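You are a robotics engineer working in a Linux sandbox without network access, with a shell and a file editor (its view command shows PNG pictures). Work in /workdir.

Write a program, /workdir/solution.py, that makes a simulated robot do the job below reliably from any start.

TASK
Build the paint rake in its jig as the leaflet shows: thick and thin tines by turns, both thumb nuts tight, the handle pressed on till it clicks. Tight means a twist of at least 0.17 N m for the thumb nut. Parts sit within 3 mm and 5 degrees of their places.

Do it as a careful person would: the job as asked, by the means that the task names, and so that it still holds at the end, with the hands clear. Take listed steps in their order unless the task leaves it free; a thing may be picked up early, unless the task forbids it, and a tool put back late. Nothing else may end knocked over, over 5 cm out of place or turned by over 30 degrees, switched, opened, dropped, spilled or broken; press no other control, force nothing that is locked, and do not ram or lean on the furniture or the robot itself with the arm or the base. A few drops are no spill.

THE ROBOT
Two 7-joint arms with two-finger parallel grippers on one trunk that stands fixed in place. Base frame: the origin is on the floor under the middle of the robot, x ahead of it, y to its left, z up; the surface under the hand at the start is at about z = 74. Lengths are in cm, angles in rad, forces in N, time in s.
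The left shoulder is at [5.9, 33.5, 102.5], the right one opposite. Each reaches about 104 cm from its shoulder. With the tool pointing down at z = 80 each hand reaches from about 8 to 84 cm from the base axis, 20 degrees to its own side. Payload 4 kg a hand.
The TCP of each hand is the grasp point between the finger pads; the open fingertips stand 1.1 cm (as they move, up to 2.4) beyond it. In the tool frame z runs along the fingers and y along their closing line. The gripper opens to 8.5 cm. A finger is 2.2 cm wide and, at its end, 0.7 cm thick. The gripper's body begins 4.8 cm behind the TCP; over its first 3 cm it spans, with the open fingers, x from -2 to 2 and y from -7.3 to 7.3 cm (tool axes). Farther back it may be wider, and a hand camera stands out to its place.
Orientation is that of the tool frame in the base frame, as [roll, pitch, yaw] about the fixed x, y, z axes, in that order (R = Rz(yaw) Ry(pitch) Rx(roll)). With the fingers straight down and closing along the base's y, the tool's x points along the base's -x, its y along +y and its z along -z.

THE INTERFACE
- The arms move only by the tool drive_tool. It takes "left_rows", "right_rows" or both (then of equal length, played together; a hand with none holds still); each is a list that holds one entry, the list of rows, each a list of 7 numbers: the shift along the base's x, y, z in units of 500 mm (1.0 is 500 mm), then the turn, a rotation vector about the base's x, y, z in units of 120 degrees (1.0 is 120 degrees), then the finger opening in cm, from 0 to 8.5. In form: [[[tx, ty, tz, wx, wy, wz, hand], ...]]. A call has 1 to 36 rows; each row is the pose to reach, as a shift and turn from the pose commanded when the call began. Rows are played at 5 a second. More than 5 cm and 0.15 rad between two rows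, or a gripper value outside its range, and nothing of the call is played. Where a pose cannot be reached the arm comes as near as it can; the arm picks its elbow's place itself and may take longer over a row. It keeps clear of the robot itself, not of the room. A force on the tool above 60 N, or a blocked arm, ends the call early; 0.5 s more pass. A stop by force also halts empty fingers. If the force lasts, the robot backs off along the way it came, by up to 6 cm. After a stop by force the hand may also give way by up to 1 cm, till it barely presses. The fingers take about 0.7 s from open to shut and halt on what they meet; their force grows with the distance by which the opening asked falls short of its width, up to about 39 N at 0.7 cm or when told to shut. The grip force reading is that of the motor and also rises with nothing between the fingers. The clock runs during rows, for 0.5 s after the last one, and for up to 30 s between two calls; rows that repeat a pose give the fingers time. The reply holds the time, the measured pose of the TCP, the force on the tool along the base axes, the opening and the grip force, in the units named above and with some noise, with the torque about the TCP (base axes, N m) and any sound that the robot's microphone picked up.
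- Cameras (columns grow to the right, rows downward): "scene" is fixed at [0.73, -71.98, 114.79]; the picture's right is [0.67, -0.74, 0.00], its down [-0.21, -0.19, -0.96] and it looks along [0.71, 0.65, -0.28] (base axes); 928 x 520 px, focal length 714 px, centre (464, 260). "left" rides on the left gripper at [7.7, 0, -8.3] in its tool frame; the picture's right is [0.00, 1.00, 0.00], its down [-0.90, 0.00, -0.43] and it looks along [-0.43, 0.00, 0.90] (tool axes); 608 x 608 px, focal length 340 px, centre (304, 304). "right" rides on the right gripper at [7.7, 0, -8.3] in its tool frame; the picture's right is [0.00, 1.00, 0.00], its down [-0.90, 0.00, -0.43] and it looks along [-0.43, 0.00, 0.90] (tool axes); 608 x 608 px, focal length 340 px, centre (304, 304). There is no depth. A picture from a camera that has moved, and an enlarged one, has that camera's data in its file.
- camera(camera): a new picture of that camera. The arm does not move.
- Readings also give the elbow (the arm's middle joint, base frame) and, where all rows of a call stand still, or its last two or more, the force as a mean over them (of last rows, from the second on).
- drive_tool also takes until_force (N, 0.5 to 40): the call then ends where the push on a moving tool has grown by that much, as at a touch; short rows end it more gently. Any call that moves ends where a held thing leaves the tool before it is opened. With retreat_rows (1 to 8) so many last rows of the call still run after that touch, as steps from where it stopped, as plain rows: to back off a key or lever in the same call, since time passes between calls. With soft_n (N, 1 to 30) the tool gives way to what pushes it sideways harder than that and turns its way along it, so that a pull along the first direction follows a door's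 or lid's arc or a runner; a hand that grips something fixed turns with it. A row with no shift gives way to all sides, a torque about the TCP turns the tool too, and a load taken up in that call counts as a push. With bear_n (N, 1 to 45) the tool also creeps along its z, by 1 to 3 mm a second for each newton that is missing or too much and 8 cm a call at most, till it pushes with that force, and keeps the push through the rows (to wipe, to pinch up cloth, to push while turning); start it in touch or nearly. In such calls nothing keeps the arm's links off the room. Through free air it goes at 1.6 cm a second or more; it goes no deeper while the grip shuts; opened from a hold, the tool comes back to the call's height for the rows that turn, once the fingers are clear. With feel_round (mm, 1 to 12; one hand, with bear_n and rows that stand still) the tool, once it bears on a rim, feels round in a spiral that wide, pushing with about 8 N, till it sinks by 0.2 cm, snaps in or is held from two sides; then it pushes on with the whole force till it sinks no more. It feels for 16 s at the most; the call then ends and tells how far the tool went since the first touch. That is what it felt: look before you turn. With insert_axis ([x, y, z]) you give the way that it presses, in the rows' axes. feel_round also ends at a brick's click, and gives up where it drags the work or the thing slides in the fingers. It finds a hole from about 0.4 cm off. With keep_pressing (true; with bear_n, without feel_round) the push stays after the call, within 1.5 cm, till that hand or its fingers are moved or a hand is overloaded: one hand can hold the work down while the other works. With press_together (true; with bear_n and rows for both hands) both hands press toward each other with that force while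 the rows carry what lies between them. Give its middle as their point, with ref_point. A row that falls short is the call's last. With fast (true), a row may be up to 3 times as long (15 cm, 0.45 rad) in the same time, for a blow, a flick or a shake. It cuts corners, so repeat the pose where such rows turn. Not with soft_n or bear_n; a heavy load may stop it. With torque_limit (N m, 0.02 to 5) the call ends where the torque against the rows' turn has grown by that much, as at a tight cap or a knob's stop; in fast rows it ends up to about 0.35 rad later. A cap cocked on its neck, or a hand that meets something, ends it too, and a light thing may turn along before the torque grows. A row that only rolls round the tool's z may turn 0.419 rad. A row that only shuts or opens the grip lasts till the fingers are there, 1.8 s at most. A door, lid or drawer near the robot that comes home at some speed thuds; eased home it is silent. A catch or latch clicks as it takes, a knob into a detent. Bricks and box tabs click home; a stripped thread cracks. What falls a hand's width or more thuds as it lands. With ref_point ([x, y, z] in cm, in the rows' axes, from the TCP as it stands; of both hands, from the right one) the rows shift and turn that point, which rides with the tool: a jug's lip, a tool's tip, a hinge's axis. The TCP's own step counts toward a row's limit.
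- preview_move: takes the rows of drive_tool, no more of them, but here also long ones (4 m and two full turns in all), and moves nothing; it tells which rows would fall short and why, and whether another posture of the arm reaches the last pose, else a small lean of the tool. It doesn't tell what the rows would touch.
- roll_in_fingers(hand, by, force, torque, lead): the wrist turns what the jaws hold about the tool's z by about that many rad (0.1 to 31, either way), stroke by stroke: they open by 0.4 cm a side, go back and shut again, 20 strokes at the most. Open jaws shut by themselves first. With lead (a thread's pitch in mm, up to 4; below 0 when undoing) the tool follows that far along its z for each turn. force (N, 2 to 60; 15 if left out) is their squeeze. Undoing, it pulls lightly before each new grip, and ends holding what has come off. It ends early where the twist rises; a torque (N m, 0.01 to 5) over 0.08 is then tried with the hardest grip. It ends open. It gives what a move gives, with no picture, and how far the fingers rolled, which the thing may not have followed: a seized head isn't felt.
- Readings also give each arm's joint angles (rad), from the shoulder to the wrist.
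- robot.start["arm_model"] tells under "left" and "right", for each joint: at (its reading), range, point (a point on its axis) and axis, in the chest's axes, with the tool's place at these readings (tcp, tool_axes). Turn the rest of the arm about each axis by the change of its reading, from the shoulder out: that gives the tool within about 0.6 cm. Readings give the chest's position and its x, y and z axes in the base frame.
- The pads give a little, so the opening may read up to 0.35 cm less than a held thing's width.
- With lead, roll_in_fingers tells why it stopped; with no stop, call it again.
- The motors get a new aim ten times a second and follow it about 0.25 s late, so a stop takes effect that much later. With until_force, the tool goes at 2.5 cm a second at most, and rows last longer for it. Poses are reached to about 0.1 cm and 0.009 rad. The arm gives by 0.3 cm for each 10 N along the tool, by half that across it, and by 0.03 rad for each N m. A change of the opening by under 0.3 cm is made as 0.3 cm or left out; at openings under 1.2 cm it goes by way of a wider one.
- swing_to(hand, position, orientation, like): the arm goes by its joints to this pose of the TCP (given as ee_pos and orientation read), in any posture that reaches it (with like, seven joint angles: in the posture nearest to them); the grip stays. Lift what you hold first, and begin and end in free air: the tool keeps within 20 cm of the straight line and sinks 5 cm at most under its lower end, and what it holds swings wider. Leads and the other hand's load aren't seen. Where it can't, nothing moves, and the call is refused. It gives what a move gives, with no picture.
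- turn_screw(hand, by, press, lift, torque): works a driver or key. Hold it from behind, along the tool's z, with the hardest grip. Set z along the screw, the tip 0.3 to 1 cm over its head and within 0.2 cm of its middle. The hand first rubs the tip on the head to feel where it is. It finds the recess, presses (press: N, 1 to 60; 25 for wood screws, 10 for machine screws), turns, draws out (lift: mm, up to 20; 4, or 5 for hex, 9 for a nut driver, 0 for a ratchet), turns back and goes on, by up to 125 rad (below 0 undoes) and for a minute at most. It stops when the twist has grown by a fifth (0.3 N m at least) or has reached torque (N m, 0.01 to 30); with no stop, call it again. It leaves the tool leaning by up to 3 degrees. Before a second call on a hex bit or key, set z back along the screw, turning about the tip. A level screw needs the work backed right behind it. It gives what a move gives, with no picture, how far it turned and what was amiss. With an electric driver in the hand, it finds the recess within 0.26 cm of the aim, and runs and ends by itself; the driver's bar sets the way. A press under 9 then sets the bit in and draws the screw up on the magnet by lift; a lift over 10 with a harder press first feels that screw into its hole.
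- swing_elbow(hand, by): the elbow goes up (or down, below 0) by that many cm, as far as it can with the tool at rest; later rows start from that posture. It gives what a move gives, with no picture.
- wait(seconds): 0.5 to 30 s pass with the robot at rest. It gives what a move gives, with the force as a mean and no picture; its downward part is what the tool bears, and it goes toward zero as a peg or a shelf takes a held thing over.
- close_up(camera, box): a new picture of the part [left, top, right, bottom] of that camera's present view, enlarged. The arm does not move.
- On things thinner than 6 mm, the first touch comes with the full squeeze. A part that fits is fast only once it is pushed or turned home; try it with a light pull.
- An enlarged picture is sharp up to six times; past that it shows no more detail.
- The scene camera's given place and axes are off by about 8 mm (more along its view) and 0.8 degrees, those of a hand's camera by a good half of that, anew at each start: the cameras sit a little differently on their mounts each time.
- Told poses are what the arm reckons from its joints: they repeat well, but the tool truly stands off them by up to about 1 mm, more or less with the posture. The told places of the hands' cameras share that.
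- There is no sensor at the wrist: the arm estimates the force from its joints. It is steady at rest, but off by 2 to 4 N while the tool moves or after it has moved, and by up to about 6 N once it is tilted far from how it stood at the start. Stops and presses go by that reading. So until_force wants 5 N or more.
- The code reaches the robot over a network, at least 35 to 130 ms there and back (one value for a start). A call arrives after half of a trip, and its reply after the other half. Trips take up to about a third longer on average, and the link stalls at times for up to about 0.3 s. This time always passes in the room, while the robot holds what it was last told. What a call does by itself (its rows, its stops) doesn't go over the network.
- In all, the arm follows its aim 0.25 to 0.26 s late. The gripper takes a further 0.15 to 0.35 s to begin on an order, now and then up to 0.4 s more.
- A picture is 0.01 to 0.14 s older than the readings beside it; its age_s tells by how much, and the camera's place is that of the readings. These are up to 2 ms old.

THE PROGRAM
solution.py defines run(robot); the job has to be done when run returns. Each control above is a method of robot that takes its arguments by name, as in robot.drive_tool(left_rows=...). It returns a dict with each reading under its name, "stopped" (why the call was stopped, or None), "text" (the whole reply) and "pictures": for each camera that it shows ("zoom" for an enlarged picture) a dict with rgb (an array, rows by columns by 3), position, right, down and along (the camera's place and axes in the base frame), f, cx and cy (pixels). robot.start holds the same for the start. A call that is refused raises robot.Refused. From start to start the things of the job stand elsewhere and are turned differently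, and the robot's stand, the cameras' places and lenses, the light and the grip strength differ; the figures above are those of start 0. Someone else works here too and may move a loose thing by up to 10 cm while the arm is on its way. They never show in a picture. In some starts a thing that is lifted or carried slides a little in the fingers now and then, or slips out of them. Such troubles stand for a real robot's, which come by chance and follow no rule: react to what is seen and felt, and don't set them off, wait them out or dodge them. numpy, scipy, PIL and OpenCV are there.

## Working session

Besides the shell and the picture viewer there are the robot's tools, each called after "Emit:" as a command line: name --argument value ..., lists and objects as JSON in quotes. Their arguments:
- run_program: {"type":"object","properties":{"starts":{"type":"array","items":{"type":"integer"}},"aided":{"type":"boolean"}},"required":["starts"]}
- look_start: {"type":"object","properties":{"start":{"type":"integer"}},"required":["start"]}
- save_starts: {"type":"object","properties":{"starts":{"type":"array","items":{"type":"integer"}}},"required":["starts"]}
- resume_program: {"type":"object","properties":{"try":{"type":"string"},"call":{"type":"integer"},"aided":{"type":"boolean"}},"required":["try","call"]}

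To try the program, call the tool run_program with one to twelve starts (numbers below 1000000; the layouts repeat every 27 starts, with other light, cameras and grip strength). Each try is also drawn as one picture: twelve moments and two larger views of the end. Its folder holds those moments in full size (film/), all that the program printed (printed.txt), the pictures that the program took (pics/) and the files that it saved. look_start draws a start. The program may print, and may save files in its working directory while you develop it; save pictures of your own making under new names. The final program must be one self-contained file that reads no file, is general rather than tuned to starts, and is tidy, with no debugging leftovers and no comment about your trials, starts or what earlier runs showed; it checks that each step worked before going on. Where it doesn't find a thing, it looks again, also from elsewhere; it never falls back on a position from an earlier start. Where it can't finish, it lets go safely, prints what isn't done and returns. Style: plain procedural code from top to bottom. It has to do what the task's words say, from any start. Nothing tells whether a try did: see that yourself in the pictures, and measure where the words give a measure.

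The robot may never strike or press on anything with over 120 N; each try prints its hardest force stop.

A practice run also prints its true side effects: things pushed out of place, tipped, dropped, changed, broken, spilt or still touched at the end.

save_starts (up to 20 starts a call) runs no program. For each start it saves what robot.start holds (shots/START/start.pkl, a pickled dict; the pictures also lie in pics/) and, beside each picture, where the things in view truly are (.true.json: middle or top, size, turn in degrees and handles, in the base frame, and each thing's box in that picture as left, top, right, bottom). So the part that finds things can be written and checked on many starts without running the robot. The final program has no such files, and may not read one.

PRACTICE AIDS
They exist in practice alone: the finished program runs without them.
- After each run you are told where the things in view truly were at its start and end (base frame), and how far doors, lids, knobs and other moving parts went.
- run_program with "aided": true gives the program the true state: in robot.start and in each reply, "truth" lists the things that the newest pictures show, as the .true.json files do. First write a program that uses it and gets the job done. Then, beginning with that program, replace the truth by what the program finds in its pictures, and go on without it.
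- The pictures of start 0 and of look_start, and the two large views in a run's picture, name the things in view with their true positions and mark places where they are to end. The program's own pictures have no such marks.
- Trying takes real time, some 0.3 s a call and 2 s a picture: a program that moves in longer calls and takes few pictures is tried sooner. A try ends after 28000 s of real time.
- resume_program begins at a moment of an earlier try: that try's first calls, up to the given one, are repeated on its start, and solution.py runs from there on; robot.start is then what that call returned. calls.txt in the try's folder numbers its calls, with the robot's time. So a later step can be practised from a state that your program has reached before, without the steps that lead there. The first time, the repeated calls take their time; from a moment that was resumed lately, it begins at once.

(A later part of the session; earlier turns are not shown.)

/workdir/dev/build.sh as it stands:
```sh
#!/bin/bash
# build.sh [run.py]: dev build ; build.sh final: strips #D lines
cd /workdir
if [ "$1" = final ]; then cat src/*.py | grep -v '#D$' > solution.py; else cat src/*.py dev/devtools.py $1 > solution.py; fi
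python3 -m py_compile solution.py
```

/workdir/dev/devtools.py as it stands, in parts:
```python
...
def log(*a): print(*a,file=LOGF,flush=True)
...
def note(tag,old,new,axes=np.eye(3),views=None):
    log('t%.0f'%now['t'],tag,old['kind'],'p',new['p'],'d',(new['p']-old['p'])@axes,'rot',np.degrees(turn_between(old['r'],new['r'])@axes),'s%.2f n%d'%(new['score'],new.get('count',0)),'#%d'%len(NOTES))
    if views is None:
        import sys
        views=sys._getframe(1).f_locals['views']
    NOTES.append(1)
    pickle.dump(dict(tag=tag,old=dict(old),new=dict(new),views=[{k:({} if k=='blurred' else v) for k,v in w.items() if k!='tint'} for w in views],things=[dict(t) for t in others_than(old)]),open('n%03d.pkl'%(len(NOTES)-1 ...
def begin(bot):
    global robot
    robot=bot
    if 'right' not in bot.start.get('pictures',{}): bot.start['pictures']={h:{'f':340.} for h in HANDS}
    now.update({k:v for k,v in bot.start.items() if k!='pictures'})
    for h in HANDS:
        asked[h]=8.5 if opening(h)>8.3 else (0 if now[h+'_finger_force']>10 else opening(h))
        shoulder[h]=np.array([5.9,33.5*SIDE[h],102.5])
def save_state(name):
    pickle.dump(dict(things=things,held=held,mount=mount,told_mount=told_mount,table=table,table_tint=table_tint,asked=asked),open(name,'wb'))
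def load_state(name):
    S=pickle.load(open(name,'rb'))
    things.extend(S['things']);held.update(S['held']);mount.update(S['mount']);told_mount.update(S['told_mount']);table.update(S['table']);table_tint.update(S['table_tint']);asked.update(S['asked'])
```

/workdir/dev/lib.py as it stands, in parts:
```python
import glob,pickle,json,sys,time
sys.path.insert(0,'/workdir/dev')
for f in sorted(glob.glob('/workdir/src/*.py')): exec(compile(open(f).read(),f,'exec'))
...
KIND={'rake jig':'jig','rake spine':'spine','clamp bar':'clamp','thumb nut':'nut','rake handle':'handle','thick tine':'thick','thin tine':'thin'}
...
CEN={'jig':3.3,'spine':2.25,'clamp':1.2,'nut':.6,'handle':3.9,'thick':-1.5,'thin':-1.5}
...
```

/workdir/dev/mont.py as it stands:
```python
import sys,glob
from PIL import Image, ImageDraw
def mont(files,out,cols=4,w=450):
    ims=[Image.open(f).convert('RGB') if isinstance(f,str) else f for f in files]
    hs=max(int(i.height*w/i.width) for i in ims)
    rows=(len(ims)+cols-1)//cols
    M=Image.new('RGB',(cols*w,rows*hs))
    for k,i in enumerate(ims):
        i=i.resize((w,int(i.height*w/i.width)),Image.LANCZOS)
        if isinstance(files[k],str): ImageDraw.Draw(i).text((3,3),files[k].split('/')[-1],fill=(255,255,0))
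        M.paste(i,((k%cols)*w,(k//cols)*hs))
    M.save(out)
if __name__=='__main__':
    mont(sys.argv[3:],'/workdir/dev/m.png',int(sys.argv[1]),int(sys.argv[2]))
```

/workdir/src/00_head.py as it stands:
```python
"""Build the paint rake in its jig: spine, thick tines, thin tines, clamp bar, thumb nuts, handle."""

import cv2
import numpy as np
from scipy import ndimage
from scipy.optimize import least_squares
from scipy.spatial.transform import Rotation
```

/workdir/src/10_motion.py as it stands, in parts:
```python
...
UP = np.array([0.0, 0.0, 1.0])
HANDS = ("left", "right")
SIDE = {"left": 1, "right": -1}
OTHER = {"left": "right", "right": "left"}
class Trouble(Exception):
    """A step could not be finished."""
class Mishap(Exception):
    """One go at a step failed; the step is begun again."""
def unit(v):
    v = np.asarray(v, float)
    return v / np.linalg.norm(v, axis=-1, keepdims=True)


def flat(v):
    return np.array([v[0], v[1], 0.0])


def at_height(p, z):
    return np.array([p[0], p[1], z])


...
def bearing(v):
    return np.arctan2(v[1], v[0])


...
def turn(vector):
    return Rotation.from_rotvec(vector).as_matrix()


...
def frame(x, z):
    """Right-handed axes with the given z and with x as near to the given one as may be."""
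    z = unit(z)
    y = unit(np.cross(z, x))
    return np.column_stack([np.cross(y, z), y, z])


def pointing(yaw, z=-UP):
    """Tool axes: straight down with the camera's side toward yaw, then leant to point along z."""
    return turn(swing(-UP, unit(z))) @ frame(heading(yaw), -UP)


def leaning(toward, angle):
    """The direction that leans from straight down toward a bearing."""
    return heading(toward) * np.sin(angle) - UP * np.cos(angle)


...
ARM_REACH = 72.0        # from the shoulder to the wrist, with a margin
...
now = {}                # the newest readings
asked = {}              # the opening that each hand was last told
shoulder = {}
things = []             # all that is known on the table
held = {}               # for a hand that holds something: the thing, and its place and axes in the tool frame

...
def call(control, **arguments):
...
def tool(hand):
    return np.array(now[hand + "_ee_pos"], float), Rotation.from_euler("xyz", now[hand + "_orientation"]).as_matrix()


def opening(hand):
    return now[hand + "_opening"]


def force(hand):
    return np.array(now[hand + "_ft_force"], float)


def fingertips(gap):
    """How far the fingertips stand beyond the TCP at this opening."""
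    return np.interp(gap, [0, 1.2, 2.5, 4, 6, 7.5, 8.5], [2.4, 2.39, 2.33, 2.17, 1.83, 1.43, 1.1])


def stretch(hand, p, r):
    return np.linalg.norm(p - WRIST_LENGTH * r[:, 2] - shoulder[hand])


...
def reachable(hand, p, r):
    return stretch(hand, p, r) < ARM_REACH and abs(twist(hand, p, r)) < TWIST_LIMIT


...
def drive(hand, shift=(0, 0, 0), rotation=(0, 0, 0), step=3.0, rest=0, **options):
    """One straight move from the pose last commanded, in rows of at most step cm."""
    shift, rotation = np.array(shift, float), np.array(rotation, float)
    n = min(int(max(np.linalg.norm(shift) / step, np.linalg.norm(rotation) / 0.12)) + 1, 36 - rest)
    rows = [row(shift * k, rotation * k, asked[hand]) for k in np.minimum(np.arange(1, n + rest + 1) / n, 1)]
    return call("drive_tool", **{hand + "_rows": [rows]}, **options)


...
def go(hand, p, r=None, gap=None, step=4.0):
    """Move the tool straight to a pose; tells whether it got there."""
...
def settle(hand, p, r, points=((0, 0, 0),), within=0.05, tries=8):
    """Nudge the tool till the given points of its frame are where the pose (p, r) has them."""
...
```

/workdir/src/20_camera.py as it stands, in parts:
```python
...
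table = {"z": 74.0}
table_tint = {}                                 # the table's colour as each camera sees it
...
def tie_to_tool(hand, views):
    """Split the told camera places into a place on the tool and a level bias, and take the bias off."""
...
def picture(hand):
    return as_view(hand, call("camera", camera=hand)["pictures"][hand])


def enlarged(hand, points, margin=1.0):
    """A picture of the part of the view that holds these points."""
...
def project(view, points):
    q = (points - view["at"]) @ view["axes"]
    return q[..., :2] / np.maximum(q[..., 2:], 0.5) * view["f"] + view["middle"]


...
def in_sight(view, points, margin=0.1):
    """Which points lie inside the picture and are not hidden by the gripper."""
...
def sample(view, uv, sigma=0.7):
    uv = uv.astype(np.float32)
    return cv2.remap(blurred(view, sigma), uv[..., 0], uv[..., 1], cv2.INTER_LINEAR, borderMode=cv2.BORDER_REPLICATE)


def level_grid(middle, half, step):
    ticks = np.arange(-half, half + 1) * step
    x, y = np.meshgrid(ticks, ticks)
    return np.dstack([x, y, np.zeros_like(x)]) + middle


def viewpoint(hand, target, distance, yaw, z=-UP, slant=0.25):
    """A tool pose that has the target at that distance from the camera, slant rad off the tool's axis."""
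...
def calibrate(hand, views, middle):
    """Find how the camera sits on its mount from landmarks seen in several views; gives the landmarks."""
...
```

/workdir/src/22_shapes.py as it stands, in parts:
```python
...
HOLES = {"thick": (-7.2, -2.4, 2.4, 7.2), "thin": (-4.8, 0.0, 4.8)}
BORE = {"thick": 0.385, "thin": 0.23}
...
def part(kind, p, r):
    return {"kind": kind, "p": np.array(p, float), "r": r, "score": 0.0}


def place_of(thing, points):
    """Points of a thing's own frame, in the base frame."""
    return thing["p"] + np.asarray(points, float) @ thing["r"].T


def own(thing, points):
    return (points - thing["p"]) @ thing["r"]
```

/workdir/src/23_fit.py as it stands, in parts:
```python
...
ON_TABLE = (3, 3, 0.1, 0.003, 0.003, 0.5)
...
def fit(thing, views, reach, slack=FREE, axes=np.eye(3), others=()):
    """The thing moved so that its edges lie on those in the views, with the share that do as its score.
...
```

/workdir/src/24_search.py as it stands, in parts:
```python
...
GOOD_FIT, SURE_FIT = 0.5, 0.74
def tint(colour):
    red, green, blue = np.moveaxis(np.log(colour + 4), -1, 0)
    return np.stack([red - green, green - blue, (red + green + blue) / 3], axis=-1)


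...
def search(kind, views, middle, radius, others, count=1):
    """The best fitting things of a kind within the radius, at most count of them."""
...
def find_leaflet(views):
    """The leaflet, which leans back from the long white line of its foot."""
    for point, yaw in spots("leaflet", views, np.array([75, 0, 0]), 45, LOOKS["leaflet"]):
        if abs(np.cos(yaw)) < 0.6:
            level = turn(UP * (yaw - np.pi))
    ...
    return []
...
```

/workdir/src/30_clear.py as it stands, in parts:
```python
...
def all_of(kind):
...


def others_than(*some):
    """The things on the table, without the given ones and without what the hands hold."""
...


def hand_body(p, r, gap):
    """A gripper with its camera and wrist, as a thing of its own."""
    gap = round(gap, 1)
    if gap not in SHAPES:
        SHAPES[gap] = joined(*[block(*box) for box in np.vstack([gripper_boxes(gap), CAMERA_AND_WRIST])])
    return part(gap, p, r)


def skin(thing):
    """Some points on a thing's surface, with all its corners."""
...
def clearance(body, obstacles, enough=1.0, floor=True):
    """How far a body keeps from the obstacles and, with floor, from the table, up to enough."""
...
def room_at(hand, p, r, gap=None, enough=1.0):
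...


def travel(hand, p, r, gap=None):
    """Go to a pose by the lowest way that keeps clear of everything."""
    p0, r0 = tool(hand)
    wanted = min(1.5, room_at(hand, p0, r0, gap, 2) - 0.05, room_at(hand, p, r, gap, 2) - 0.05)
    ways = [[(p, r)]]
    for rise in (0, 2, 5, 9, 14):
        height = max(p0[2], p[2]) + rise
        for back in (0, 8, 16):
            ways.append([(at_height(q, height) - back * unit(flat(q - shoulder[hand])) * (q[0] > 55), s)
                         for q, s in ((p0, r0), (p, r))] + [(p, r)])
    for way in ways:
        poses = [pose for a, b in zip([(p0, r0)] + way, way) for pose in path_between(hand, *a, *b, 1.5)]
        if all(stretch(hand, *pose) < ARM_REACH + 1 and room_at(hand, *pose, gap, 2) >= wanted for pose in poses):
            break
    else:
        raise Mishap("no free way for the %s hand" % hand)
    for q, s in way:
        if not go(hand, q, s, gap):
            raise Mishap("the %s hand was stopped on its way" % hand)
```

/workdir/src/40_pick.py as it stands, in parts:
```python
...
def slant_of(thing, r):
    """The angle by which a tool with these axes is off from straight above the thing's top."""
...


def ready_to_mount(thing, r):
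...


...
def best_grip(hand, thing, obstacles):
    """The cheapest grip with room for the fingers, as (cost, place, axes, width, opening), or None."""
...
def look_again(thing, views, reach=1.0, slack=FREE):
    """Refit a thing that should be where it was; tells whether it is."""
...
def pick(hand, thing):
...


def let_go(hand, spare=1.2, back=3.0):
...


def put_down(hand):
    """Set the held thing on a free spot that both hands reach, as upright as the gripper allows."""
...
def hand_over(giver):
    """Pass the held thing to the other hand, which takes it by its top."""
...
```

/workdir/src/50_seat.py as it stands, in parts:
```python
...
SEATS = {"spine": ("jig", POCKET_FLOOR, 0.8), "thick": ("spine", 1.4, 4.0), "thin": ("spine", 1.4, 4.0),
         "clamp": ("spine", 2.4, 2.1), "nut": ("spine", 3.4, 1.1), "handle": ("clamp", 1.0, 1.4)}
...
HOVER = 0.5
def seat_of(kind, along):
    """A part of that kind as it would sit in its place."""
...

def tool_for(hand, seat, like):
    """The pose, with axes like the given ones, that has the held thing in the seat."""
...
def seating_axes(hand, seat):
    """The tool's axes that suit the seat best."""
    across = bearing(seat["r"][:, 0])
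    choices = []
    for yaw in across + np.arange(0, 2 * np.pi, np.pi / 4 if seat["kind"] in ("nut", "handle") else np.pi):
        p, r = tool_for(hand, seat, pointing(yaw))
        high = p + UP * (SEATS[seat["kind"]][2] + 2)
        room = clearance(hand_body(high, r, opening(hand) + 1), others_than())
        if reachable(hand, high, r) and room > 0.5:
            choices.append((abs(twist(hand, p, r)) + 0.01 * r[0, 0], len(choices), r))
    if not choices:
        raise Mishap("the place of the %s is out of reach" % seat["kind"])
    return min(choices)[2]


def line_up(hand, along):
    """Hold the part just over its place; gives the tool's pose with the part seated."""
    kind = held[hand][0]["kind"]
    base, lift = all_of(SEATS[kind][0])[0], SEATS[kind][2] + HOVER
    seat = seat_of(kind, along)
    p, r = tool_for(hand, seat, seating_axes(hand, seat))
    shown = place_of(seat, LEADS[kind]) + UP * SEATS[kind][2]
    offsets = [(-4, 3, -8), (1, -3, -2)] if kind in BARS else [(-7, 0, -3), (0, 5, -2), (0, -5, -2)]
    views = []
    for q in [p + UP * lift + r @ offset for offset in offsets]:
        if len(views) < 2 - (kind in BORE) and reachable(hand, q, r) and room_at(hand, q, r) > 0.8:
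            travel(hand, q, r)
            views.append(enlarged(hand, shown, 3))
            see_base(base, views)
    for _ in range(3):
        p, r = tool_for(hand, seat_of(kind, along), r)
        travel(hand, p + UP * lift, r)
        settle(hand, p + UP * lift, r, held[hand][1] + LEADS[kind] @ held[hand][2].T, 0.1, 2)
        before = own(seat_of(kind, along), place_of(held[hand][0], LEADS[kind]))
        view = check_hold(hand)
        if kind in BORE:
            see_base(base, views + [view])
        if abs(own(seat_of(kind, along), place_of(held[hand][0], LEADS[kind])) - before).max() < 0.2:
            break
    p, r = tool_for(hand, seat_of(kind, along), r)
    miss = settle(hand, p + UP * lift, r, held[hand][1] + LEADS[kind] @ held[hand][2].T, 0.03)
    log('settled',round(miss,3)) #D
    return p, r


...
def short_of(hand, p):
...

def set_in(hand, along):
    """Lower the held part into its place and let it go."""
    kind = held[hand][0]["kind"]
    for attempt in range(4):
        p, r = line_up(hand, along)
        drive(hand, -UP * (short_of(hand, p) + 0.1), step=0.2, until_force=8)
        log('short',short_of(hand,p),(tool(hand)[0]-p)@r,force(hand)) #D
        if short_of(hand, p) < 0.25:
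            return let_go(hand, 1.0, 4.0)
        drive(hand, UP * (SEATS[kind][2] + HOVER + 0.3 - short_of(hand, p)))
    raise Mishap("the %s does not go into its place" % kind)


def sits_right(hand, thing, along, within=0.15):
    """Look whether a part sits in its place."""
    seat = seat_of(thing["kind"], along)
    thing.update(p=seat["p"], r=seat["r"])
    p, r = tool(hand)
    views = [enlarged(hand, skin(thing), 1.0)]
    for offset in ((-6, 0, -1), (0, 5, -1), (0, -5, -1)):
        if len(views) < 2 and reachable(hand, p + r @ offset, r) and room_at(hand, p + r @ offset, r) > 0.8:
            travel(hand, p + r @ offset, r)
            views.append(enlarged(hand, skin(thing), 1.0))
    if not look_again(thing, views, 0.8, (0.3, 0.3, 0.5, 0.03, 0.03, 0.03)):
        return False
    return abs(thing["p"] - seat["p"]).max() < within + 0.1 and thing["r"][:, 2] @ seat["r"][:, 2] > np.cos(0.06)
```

```bash
cd /workdir
cat > src/25_survey.py <<'EOF'
EOF
rm src/25_survey.py
cat > src/35_survey.py <<'EOF'


# ---------------------------------------------------------------- looking round

NEEDED = {"clamp": 1, "spine": 1, "handle": 1, "nut": 2, "thick": 4, "thin": 3}


def park(hand):
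    p, parked = tool(hand)[0], np.array([38, 40 * SIDE[hand], 102])
    if np.linalg.norm(p - parked) > 1:
        if p[2] < 96:
            go(hand, at_height(p, 98))
        go(hand, parked, pointing(-SIDE[hand] * np.pi / 2), None if hand in held else 8.5)


def view_from(hand, target, distance, yaw, z=-UP):
    """A picture of the target from about that distance, as a list that is empty where there is no room."""
    for farther in (0, 5, 10):
        p, r = viewpoint(hand, target, distance + farther, yaw, z, 0.15)
        if reachable(hand, p, r) and room_at(hand, p, r, enough=4) >= 4:
            travel(hand, p, r, margin=3.5)
            return [picture(hand)]
    return []


def tour(hand, shift):
    """Pictures of this hand's half of the table from many sides; y and bearings are those of the right hand."""
    stops = [(62, -30, 36, 140, 0, 0), (52, -14, 30, 90, 0, 0), (58, -4, 38, 60, 60, 20), (68, -26, 38, 0, 0, 22),
             (56, -22, 28, -60, 0, 0), (58, -16, 32, -110, 30, 20), (60, -34, 34, -30, -70, 24),
             (48, -12, 30, 20, 170, 14), (64, -22, 34, 110, -30, 24)]
    mirror = -SIDE[hand]
    views = []
    for x, y, distance, yaw, toward, lean in stops:
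        yaw, toward, lean = np.radians([yaw * mirror, toward * mirror, lean])
        views += view_from(hand, np.array([x - shift, y * mirror, table["z"]]), distance, yaw, leaning(toward, lean))
    park(hand)
    return views


def set_up_cameras():
    """Find how the cameras sit, the table's colour and its height; gives the pictures taken for that."""
    park("left")
    views, marks = [], []
    for hand in ("right", "left"):
        own_views = tour(hand, 0)
        tie_to_tool(hand, own_views)
        for shift in (4, 8, None):
            points = calibrate(hand, own_views, np.array([57, 18 * SIDE[hand], table["z"] + 0.3]))
            if points is not None:
                break
            if shift is None:
                raise Trouble("the %s camera finds too few landmarks" % hand)
            own_views += tour(hand, shift)
        grid = level_grid(np.array([55, 15 * SIDE[hand], table["z"]]), 35, 0.8)
        table_tint[hand] = np.median(np.vstack([tint(sample(view, project(view, grid)))[in_sight(view, grid)]
                                                for view in own_views]), axis=0)
        views += own_views
        marks += list(points[:, 2])
    table["z"] = np.median([z for z in marks if abs(z - table["z"]) < 0.5])
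    return views


def move_jig_to(found):
    """Note a new pose of the jig; what is mounted in it goes along."""
    jig = all_of("jig")[0]
    r = frame(found["r"][:, 0] * np.sign(found["r"][:, 0] @ jig["r"][:, 0]), found["r"][:, 2])
    for thing in mounted.values():
        thing.update(p=found["p"] + r @ own(jig, thing["p"]), r=r @ jig["r"].T @ thing["r"])
    jig.update(p=found["p"], r=r)


def take_stock(views):
    """Find the jig, the stands and all loose parts in the views."""
    middle = np.array([62, -8, 0])
    things[:] = [thing for thing in things if thing["kind"] not in NEEDED or not is_loose(thing)]
    if not all_of("leaflet"):
        things.extend(find_leaflet(views))
    for kind in ("board", "rack", "jig"):
        for found in search(kind, views, middle, 55, others_than(*all_of(kind))):
            if not all_of(kind):
                things.append(found)
            elif kind == "jig":
                move_jig_to(found)
            else:
                all_of(kind)[0].update(found)
    for kind, count in NEEDED.items():
        for where, radius in [(rack["p"], 12) for rack in all_of("rack") if kind in BORE] + [(middle, 55)]:
            if len(all_of(kind)) < count:
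                things.extend(search(kind, views, where, radius, others_than(), count - len(all_of(kind))))
    for t in things: log('  stock',t['kind'],t['p'],t['r'][:,2],'yaw%.0f'%np.degrees(bearing(t['r'][:,0])),'s%.2f'%t['score']) #D
    dump_views(views) #D


def look_round(shift):
    for hand in HANDS:
        park(hand)
    take_stock(tour("right", shift) + tour("left", shift))
EOF
cat > src/55_fasten.py <<'EOF'


# ---------------------------------------------------------------- the thumb nuts and the handle

PITCH = 0.1
NUT_TORQUE = 0.26
NUT_GAP = 3.8


def height_over_seat(thing, along):
    return thing["p"][2] - seat_of(thing["kind"], along)["p"][2]


def see_nut(hand, nut, views=()):
    views = [*views, enlarged(hand, skin(nut), 1.5)]
    if not look_again(nut, views, 0.6, (0.15, 0.15, 0.4, 0.01, 0.01, 0.01)):
        raise Mishap("a nut is not seen on its stud")


def come_to_nut(hand, nut):
    """Bring the open fingers round a nut that is on its stud."""
    r = pointing(bearing(nut["p"] - shoulder[hand]))
    views = []
    for offset in ((-5, 0, -6), (0, 0, -3)):
        travel(hand, nut["p"] + UP * (0.35 + fingertips(2.45)) + r @ offset, r, NUT_GAP + 0.5)
        views.append(enlarged(hand, skin(nut), 1.5))
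    see_nut(hand, nut, views[:1])
    centre_on_nut(hand, nut, 2.0)
    if drive(hand, -2 * UP, until_force=8)["stopped"]:
        raise Mishap("the fingers met something beside a nut")


def centre_on_nut(hand, nut, above=0.0):
    p = nut["p"] + UP * (0.35 + fingertips(2.45) + above)
    settle(hand, p, frame(tool(hand)[1][:, 0], -UP), [(0, 0, 2)], 0.05, 4)


def roll_nut(hand, nut, turns):
    """Screw a nut down by at most so many turns; tells whether it came tight, and after how many."""
    reply = call("roll_in_fingers", hand=hand, by=2 * np.pi * turns, force=15, torque=NUT_TORQUE, lead=10 * PITCH)
    asked[hand] = opening(hand)
    rolled = abs(reply["fingers rolled"]) / (2 * np.pi)
    nut["p"] = nut["p"] - UP * PITCH * rolled
    see_nut(hand, nut)
    return "torque asked for" in (reply["stopped"] or ""), rolled


def start_nut(hand, along):
    """Set the held nut on its stud and screw it on by the first turns."""
    lower_in(hand, along, 0.5, 0.9)
    nut = held.pop(hand)[0]
    mounted["nut", along] = nut
    roll_nut(hand, nut, 2)


def run_down(hand, along):
    """Screw a nut down till it nearly meets the clamp bar. Tightened alone, it would tip the bar."""
    nut = mounted["nut", along]
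    for _ in range(8):
        turns = (height_over_seat(nut, along) - 0.08) / PITCH
        if turns < 0.4:
            return
        centre_on_nut(hand, nut)
        if roll_nut(hand, nut, min(turns, 2))[0]:
            return
    raise Mishap("a nut does not run down its stud")


def tighten(hand, along):
    """Screw a nut tight; gives the turns that this took."""
    nut, total = mounted["nut", along], 0
    come_to_nut(hand, nut)
    for _ in range(8):
        centre_on_nut(hand, nut)
        tight, rolled = roll_nut(hand, nut, 2)
        total += rolled
        log('tighten',along,tight,round(rolled,2),'height',round(height_over_seat(nut,along),2)) #D
        if tight:
            break
    drive(hand, 4 * UP)
    if not tight or height_over_seat(nut, along) > 0.25:
        raise Mishap("a nut does not come tight on the clamp bar")
    return total


def tighten_nuts():
    """Tighten the nuts by turns till neither gives any more."""
    park("left")
    for count, along in enumerate(STUDS * 4):
        if tighten("right", along) < 0.15 and count > 0:
            return
    raise Mishap("the nuts do not stay tight")


def press_on(hand):
    """Press the held handle onto its pin till it clicks."""
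    lower_in(hand, 0, 0.1, 0.6)
    for push in (24, 32, 40):
        if "heard" in drive(hand, -1.5 * UP, step=0.1, until_force=push)["text"]:
            return let_go(hand, 1.5, 5.0)
    raise Mishap("the handle does not click")
EOF
cat > src/60_jig.py <<'EOF'


# ---------------------------------------------------------------- sliding the jig

def within_reach(jig, margin=0.0):
    """Whether the left hand reaches all holes and the pin, and the right one has room to turn both nuts."""
    work = [("left", u, 16) for u in HOLES["thick"]] + [("left", 0, 20)] + [("right", u, 16) for u in STUDS]
    if any(stretch(hand, place_of(jig, (u, 0, z)), pointing(0)) > ARM_REACH - margin for hand, u, z in work):
        return False
    return all(clearance(hand_body(place_of(jig, (u, 0, 12)), pointing(yaw), NUT_GAP), all_of("leaflet"), 5) > 2 + margin
               for u in STUDS for yaw in np.arange(-1.5, 1.6, 0.5))


def slid_by(thing, shift):
    return dict(thing, p=thing["p"] + shift)


def push_pose(jig, before, shift):
    """A hand, pose and opening with which both fingertips push the jig, already slid by before, by shift."""
    way, length = unit(shift), np.linalg.norm(shift)
    rake = list(mounted.values())
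    rest = others_than(jig, *rake)
    jig, rake = slid_by(jig, before), [slid_by(thing, before) for thing in rake]
    steps = [way * s for s in np.linspace(0, length, int(length / 2) + 2)]
    least = min(1.0, clearance(jig, rest, floor=False) - 0.05)
    if any(clearance(slid_by(jig, step), rest, floor=False) < least for step in steps):
        return None
    if abs(way @ jig["r"][:, 1]) > 0.5:
        faces = [(-3.96, 0.3, 8.5)]
    else:
        faces = [(-13.48, 0.3, 5.5)] + ([] if rake else [(9.27, 3.8, 2.6)])
    hands = sorted(HANDS, key=lambda hand: np.linalg.norm(jig["p"] - shoulder[hand]))
    for lean in (0.18, 0, -0.2, -0.35):
        for (distance, height, gap), hand, facing in product(faces, hands, (1, -1)):
            r = frame(facing * way, leaning(bearing(way), lean))
            tips = jig["p"] + way * (distance - 1.1 - 0.6) + UP * (height + 1.1 * abs(np.sin(lean)))
            p = tips - fingertips(gap) * r[:, 2]
            gripper = hand_body(p, r, gap)
            if (all(reachable(hand, q, r) for q in (p + 6 * UP, p + shift + 6 * UP))
                    and clearance(gripper, [jig], floor=False) > 0.25 and clearance(gripper, rake, floor=False) >= 1
                    and all(clearance(slid_by(gripper, step), rest, floor=False) > 0.7 for step in steps)):
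                return hand, p, r, gap
    return None


def next_push(jig, will_do):
    """The first of at most two pushes, along the jig and across it, that bring it to a place that will do."""
    ticks = np.arange(-22.0, 23.0)
    for u, v in sorted(product(ticks, ticks), key=lambda uv: np.hypot(*uv) + 2 * np.count_nonzero(uv)):
        legs = [leg for leg in (u * flat(jig["r"][:, 0]), v * flat(jig["r"][:, 1])) if leg.any()]
        if legs and will_do(slid_by(jig, sum(legs))):
            for first, *second in (legs, legs[::-1]):
                pose = push_pose(jig, np.zeros(3), first)
                if pose and all(push_pose(jig, first, leg) for leg in second):
                    return first, pose
    raise Mishap("no free way to slide the jig")


def see_jig(hand):
    jig = all_of("jig")[0]
    outward = bearing(jig["p"] - shoulder[hand])
    views = [view for yaw in (-0.8, 0.8) for view in view_from(hand, jig["p"] + 3 * UP, 26, outward + yaw)]
    found = fit(jig, views, 2.0, ON_TABLE, others=others_than(jig))
    found = fit(found, views, 0.5, ON_TABLE, others=others_than(jig))
    note('jig',jig,found) #D
    if found["score"] < GOOD_FIT:
        raise Mishap("the jig is not where it was")
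    move_jig_to(found)


def slide_jig(done, will_do):
    """Push the jig over the table till it is at a place that counts as done; will_do is the stricter aim."""
    jig = all_of("jig")[0]
    for _ in range(6):
        if done(jig):
            return
        hand = next_push(jig, will_do)[1][0]
        park(OTHER[hand])
        see_jig(hand)
        shift, (hand, p, r, gap) = next_push(jig, will_do)
        log('push',hand,shift,p,r[:,2],gap) #D
        park(OTHER[hand])
        travel(hand, p + 5 * UP, r, gap)
        settle(hand, p + 4 * UP, r, within=0.1, tries=2)
        if drive(hand, -4 * UP, until_force=8)["stopped"]:
            raise Mishap("the fingers met something beside the jig")
        drive(hand, shift + 0.7 * unit(shift), step=0.8, until_force=35)
        move_jig_to(slid_by(jig, unit(shift) * max((tool(hand)[0] - p) @ unit(shift) - 0.6, 0)))
        drive(hand, -0.8 * unit(shift))
        drive(hand, 6 * UP)
        see_jig(hand)
    if not done(jig):
        raise Mishap("the jig does not slide to where it should")


def bring_jig_near():
    slide_jig(within_reach, lambda jig: within_reach(jig, 1.0))


def put_jig_back(home):
    slide_jig(lambda jig: np.linalg.norm(jig["p"] - home) < 2.5, lambda jig: np.linalg.norm(jig["p"] - home) < 1.2)
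EOF
cat > src/70_job.py <<'EOF'


# ---------------------------------------------------------------- the job

NAMES = {"spine": "the spine", "thick": "a thick tine", "thin": "a thin tine", "clamp": "the clamp bar",
         "nut": "a thumb nut", "handle": "the handle"}
ATTEMPTS = 8


def easiest(kind):
    """The loose part of that kind and the hand that grips it best."""
    usual = "left" if kind in BORE else "right"
    choices = []
    for thing, hand in product(filter(is_loose, all_of(kind)), HANDS):
        grip = best_grip(hand, thing, others_than(thing))
        if grip:
            choices.append((grip[0] + 3 * (hand != usual), hand, thing))
    if not choices:
        raise Mishap("%s is not found where a hand can grip it" % NAMES[kind])
    return min(choices, key=lambda choice: choice[0])[1:]


def fetch(kind, along):
    """Get a part into a hand so that it can be mounted; gives that hand."""
    for _ in range(6):
        if not held:
            hand, thing = easiest(kind)
            park(OTHER[hand])
            pick(hand, thing)
        (hand, (thing, _, _)), = held.items()
        r = tool(hand)[1]
        if ready_to_mount(thing, r) and seating_axes(hand, seat_of(kind, along)) is not None:
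            return hand
        if kind != "nut" and slant_of(thing, r) > 0.9:
            hand_over(hand)
        else:
            put_down(hand)
    raise Mishap("%s cannot be gripped the right way" % NAMES[kind])


def mount_part(kind, along):
    if (kind, along) in mounted:
        hand = "right"
        come_to_nut(hand, mounted[kind, along])
    else:
        if not within_reach(all_of("jig")[0]):
            for hand in list(held):
                put_down(hand)
            bring_jig_near()
        hand = fetch(kind, along)
        thing = held[hand][0]
        if kind == "nut":
            start_nut(hand, along)
        elif kind == "handle":
            press_on(hand)
        else:
            lower_in(hand, along, -0.1, 0.25)
            let_go(hand, 1.0, 4.0)
    if kind == "nut":
        run_down(hand, along)
        drive(hand, 4 * UP)
    elif sits_right(hand, thing, along):
        mounted[kind, along] = thing
    else:
        raise Mishap("%s does not sit right" % NAMES[kind])


def keep_trying(step, *arguments):
    """Do a step; after a mishap, look at everything anew and begin it again."""
    for attempt in range(ATTEMPTS):
        try:
            if attempt:
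                look_round(3 * (attempt % 3))
            return step(*arguments)
        except Mishap as mishap:
            reason = str(mishap)
            log('MISHAP t%.0f'%now['t'],reason); print('t%.0f'%now['t'],arguments,reason); give_up_early() #D
    raise Trouble(reason)


def need_jig():
    if not all_of("jig"):
        raise Mishap("the jig is not found")
    return all_of("jig")[0]["p"].copy()


def build():
    take_stock(set_up_cameras())
    home = keep_trying(need_jig)
    for kind, along in [("spine", 0), *((kind, u) for kind in HOLES for u in HOLES[kind]), ("clamp", 0),
                        *(("nut", u) for u in STUDS)]:
        log('=====',kind,along) #D
        keep_trying(mount_part, kind, along)
    keep_trying(tighten_nuts)
    log('===== handle') #D
    keep_trying(mount_part, "handle", 0)
    keep_trying(put_jig_back, home)
    for hand in HANDS:
        park(hand)
EOF
python3 - <<'EOF'
def sub(f,a,b):
    f='/workdir/'+f; s=open(f).read(); assert a in s,(f,a); open(f,'w').write(s.replace(a,b))
sub('src/00_head.py','import cv2','from itertools import product\n\nimport cv2')
sub('src/10_motion.py','''held = {} ''','''mounted = {}            # the parts that are in the jig, by kind and place along it
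held = {} ''')
sub('src/30_clear.py','''def hand_body(''','''def is_loose(thing):
    return any(thing is other for other in others_than(*mounted.values()))


def hand_body(''')
sub('src/30_clear.py','''def travel(hand, p, r, gap=None):
    """Go to a pose by the lowest way that keeps clear of everything."""
    p0, r0 = tool(hand)
    wanted = min(1.5, room_at(hand, p0, r0, gap, 2) - 0.05, room_at(hand, p, r, gap, 2) - 0.05)''','''def travel(hand, p, r, gap=None, margin=1.5):
    """Go to a pose by the lowest way that keeps clear of everything."""
    p0, r0 = tool(hand)
    wanted = min(room_at(hand, p0, r0, gap, margin), room_at(hand, p, r, gap, margin)) - 0.05''')
sub('src/30_clear.py','room_at(hand, *pose, gap, 2) >= wanted','room_at(hand, *pose, gap, margin) >= wanted')
sub('src/50_seat.py','''    if not choices:
        raise Mishap("the place of the %s is out of reach" % seat["kind"])
    return min(choices)[2]''','''    return min(choices)[2] if choices else None''')
sub('src/50_seat.py','''    p, r = tool_for(hand, seat, seating_axes(hand, seat))
''','''    r = seating_axes(hand, seat)
    if r is None:
        raise Mishap("the place of the %s is out of reach" % kind)
    p, r = tool_for(hand, seat, r)
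''')
s=open('/workdir/src/50_seat.py').read()
a=s.index('def set_in');b=s.index('def sits_right')
s=s[:a]+'''def lower_in(hand, along, aim, enough):
    """Lower the held part toward aim cm over its seat, again and again till it gets lower than enough."""
    kind = held[hand][0]["kind"]
    for attempt in range(4):
        p, r = line_up(hand, along)
        drive(hand, -UP * (short_of(hand, p) - aim), step=0.2, until_force=8)
        log('short',round(short_of(hand,p),2),(tool(hand)[0]-p)@r,force(hand)) #D
        if short_of(hand, p) < enough:
            return
        drive(hand, UP * (SEATS[kind][2] + HOVER + 0.3 - short_of(hand, p)))
    raise Mishap("the %s does not go into its place" % kind)


'''+s[b:]
open('/workdir/src/50_seat.py','w').write(s)
sub('dev/devtools.py','def save_state','''STOCK=[];MISH=[]
def dump_views(views):
    pickle.dump(dict(views=[{k:({} if k=='blurred' else v) for k,v in w.items() if k!='tint'} for w in views],things=things,mounted=mounted,held=held,table=table,table_tint=table_tint),open('stock%d.pkl'%len(STOCK),'wb')); STOCK.append(1)
def give_up_early():
    MISH.append(1); save_state('state%d.pkl'%len(MISH))
    if len(MISH)>=MAX_MISHAPS: raise Trouble('dev stop')
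MAX_MISHAPS=4
def save_state''')
sub('dev/devtools.py','dict(things=things,held=held,mount','dict(things=things,mounted=mounted,held=held,mount')
sub('dev/devtools.py',"held.update(S['held']);","held.update(S['held']);mounted.update(S.get('mounted',{}));")
EOF
cat > dev/r3.py <<'EOF'
def run(bot):
    begin(bot)
    try: build(); print('DONE')
    except Trouble as e: print('TROUBLE',e)
    save_state('state.pkl')
EOF
dev/build.sh dev/r3.py; nproc; free -g | head -2
```

```text
2
               total        used        free      shared  buff/cache   available
Mem:               3           0           3           0           0           3
```

```bash
cd /workdir; python3 - <<'EOF'
import json
T=json.load(open('/workdir/shots/3/pics/000_scene.true.json'))
print(T.keys())
for t in T['things']:
    if t['name'] in('leaflet','parts board','paint-stained t-shirt'): print({k:v for k,v in t.items() if k in('name','centre','yaw','size','tilt')})
EOF
cat > dev/j1.py <<'EOF'
exec(open('/workdir/dev/lib.py').read())
def world(s):
    things.clear();mounted.clear();held.clear()
    seen=[]
    for cam in ('scene','left','right'):
      for t in json.load(open(f'/workdir/shots/{s}/pics/000_{cam}.true.json'))['things']:
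        if 'centre' not in t or t['centre'] in seen: continue
        seen.append(t['centre'])
        c=np.array(t['centre']);r=turn(UP*np.radians(t.get('yaw',0)))
        if t['name']=='parts board': things.append(part('rack' if c[2]>75.5 else 'board',at_height(c,74),r))
        elif t['name']=='leaflet':
            things.append(part('leaflet',at_height(c-r[:,1]*6.5,74),r@turn([-0.3,0,0])))
        elif t['name'] in KIND:
            k=KIND[t['name']]
            if k=='handle': r=frame(UP,r[:,0])
            things.append(part(k,c-r[:,2]*CEN[k],r))
if __name__=='__main__':
  for s in range(27):
    world(s); jig=all_of('jig')[0]; home=jig['p'].copy(); out=[]; t0=time.time()
    try:
        while not within_reach(jig):
            sh,(h,p,r,g)=next_push(jig,lambda j:within_reach(j,1.0)); out.append((h[0],sh[:2].round(0).tolist(),g,round(float(r[:,2]@unit(sh)),2))); move_jig_to(slid_by(jig,sh))
        things[:]=[t for t in things if t['kind'] not in NEEDED]
        for k in ('spine','clamp','handle'):
            t=seat_of(k,0); things.append(t); mounted[k,0]=t
        for u in STUDS: t=seat_of('nut',u); things.append(t); mounted['nut',u]=t
        out.append('back')
        while np.linalg.norm(jig['p']-home)>2.5:
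            sh,(h,p,r,g)=next_push(jig,lambda j:np.linalg.norm(j['p']-home)<1.2); out.append((h[0],sh[:2].round(0).tolist(),g,round(float(r[:,2]@unit(sh)),2))); move_jig_to(slid_by(jig,sh))
    except Mishap as e: out.append(e)
    print(s,home[:2].round(0),len(all_of('leaflet')),out,'%.1fs'%(time.time()-t0))
EOF
python3 dev/j1.py
```

```text
dict_keys(['time_s', 'things'])
{'name': 'parts board', 'centre': [67.3, -20.8, 74.4], 'size': [26.0, 20.0, 0.9], 'yaw': -95.0, 'tilt': 0}
{'name': 'parts board', 'centre': [65.5, 38.0, 76.5], 'size': [22.0, 17.0, 5.1], 'yaw': -90.0, 'tilt': 0}
0 [60.  6.] 0 [('l', [-9.0, 1.0], 2.6, 0.18), 'back', ('l', [8.0, -1.0], 5.5, 0.18)] 0.1s
1 [56. -1.] 0 ['back'] 0.0s
2 [60.  4.] 0 ['back'] 0.0s
3 [64. 14.] 0 [('l', [-6.0, -8.0], 8.5, 0.18), 'back', ('l', [5.0, 7.0], 8.5, 0.18)] 0.1s
4 [64. -6.] 0 [('r', [-7.0, 5.0], 2.6, 0.18), 'back', ('r', [7.0, -4.0], 5.5, 0.18)] 0.1s
5 [58.  6.] 0 [('l', [-7.0, 0.0], 2.6, 0.18), 'back', ('l', [6.0, -0.0], 5.5, 0.18)] 0.1s
6 [66.  2.] 0 [('l', [-12.0, 0.0], 2.6, 0.18), 'back', ('l', [11.0, -0.0], 5.5, 0.18)] 0.1s
7 [56.  3.] 0 [('l', [-1.0, -2.0], 5.5, 0.18), 'back'] 0.1s
8 [59.  0.] 0 [('l', [-3.0, -4.0], 2.6, 0.18), 'back', ('r', [2.0, 3.0], 5.5, 0.18)] 0.1s
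9 [54. -1.] 0 ['back'] 0.0s
10 [63. 12.] 0 [('l', [-12.0, -9.0], 2.6, 0.18), 'back', ('l', [11.0, 9.0], 5.5, 0.18)] 0.2s
11 [54. 10.] 0 [('l', [-5.0, 1.0], 2.6, 0.18), 'back', ('l', [4.0, -1.0], 5.5, 0.18)] 0.0s
12 [61.  6.] 0 [('l', [-10.0, 1.0], 2.6, 0.18), 'back', ('l', [9.0, -1.0], 5.5, 0.18)] 0.1s
13 [60. 10.] 0 [('l', [-7.0, 1.0], 8.5, 0.18), ('l', [-1.0, -6.0], 2.6, 0.18), 'back', ('l', [1.0, 6.0], 5.5, 0.18), ('l', [6.0, -1.0], 8.5, 0.18)] 0.3s
14 [56.  6.] 0 ['back'] 0.0s
15 [65.  5.] 0 [('l', [-11.0, -7.0], 2.6, 0.18), 'back', ('l', [10.0, 7.0], 5.5, 0.18)] 0.2s
16 [63. -8.] 0 [('r', [-9.0, 4.0], 2.6, 0.18), 'back', ('r', [8.0, -3.0], 5.5, 0.18)] 0.0s
17 [59.  1.] 0 [('l', [-3.0, 1.0], 2.6, 0.18), 'back', ('l', [2.0, -1.0], 5.5, 0.18)] 0.0s
18 [60.  0.] 0 [('r', [-1.0, 2.0], 5.5, 0.18), 'back'] 0.0s
19 [66. 13.] 0 [('l', [-12.0, 1.0], 2.6, 0.18), ('l', [-4.0, 0.0], 2.6, 0.18), ('l', [-4.0, 0.0], 5.5, 0.18), 'back', ('l', [19.0, -1.0], 5.5, 0.18)] 0.4s
20 [64. -8.] 0 [('r', [-7.0, -2.0], 2.6, 0.18), ('r', [-5.0, -1.0], 2.6, 0.18), 'back', ('l', [11.0, 3.0], 5.5, 0.18)] 0.1s
21 [60.  3.] 0 [('l', [-7.0, -2.0], 2.6, 0.18), 'back', ('l', [6.0, 1.0], 5.5, 0.18)] 0.1s
22 [62.  7.] 0 [('l', [-4.0, 1.0], 2.6, 0.18), ('l', [-2.0, -6.0], 8.5, 0.18), 'back', ('l', [4.0, -1.0], 5.5, 0.18), ('l', [2.0, 5.0], 8.5, 0.18)] 0.1s
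23 [62. -4.] 1 [('r', [-7.0, 1.0], 2.6, 0.18), 'back', ('r', [6.0, -1.0], 5.5, 0.18)] 0.0s
24 [53.  1.] 0 ['back'] 0.0s
25 [65. -3.] 0 [('r', [-7.0, 4.0], 2.6, 0.18), 'back', ('r', [6.0, -4.0], 5.5, 0.18)] 0.0s
26 [60.  9.] 0 [('l', [-6.0, 0.0], 2.6, 0.18), ('l', [-5.0, 0.0], 2.6, 0.18), 'back', ('l', [10.0, -0.0], 5.5, 0.18)] 0.2s
```

```bash
cd /workdir; sed -i 's/key=lambda uv: np.hypot(\*uv) + 2 \* np.count_nonzero(uv)/key=lambda uv: np.abs(uv).sum() + 3 * np.count_nonzero(uv)/' src/60_jig.py; python3 dev/j1.py | sed -n '14p;20p;21p;23p;27p'; dev/build.sh dev/r3.py
```

```text
13 [60. 10.] 0 [('l', [-15.0, 1.0], 8.5, 0.18), 'back', ('l', [14.0, -1.0], 8.5, 0.18)] 0.2s
19 [66. 13.] 0 [('l', [-20.0, 1.0], 2.6, 0.18), 'back', ('l', [19.0, -1.0], 5.5, 0.18)] 0.3s
20 [64. -8.] 0 [('r', [-12.0, -3.0], 2.6, 0.18), 'back', ('l', [11.0, 3.0], 5.5, 0.18)] 0.1s
22 [62.  7.] 0 [('l', [-11.0, 4.0], 2.6, 0.18), 'back', ('r', [10.0, -3.0], 5.5, 0.18)] 0.1s
26 [60.  9.] 0 [('l', [-11.0, 0.0], 2.6, 0.18), 'back', ('l', [10.0, -0.0], 5.5, 0.18)] 0.1s
```

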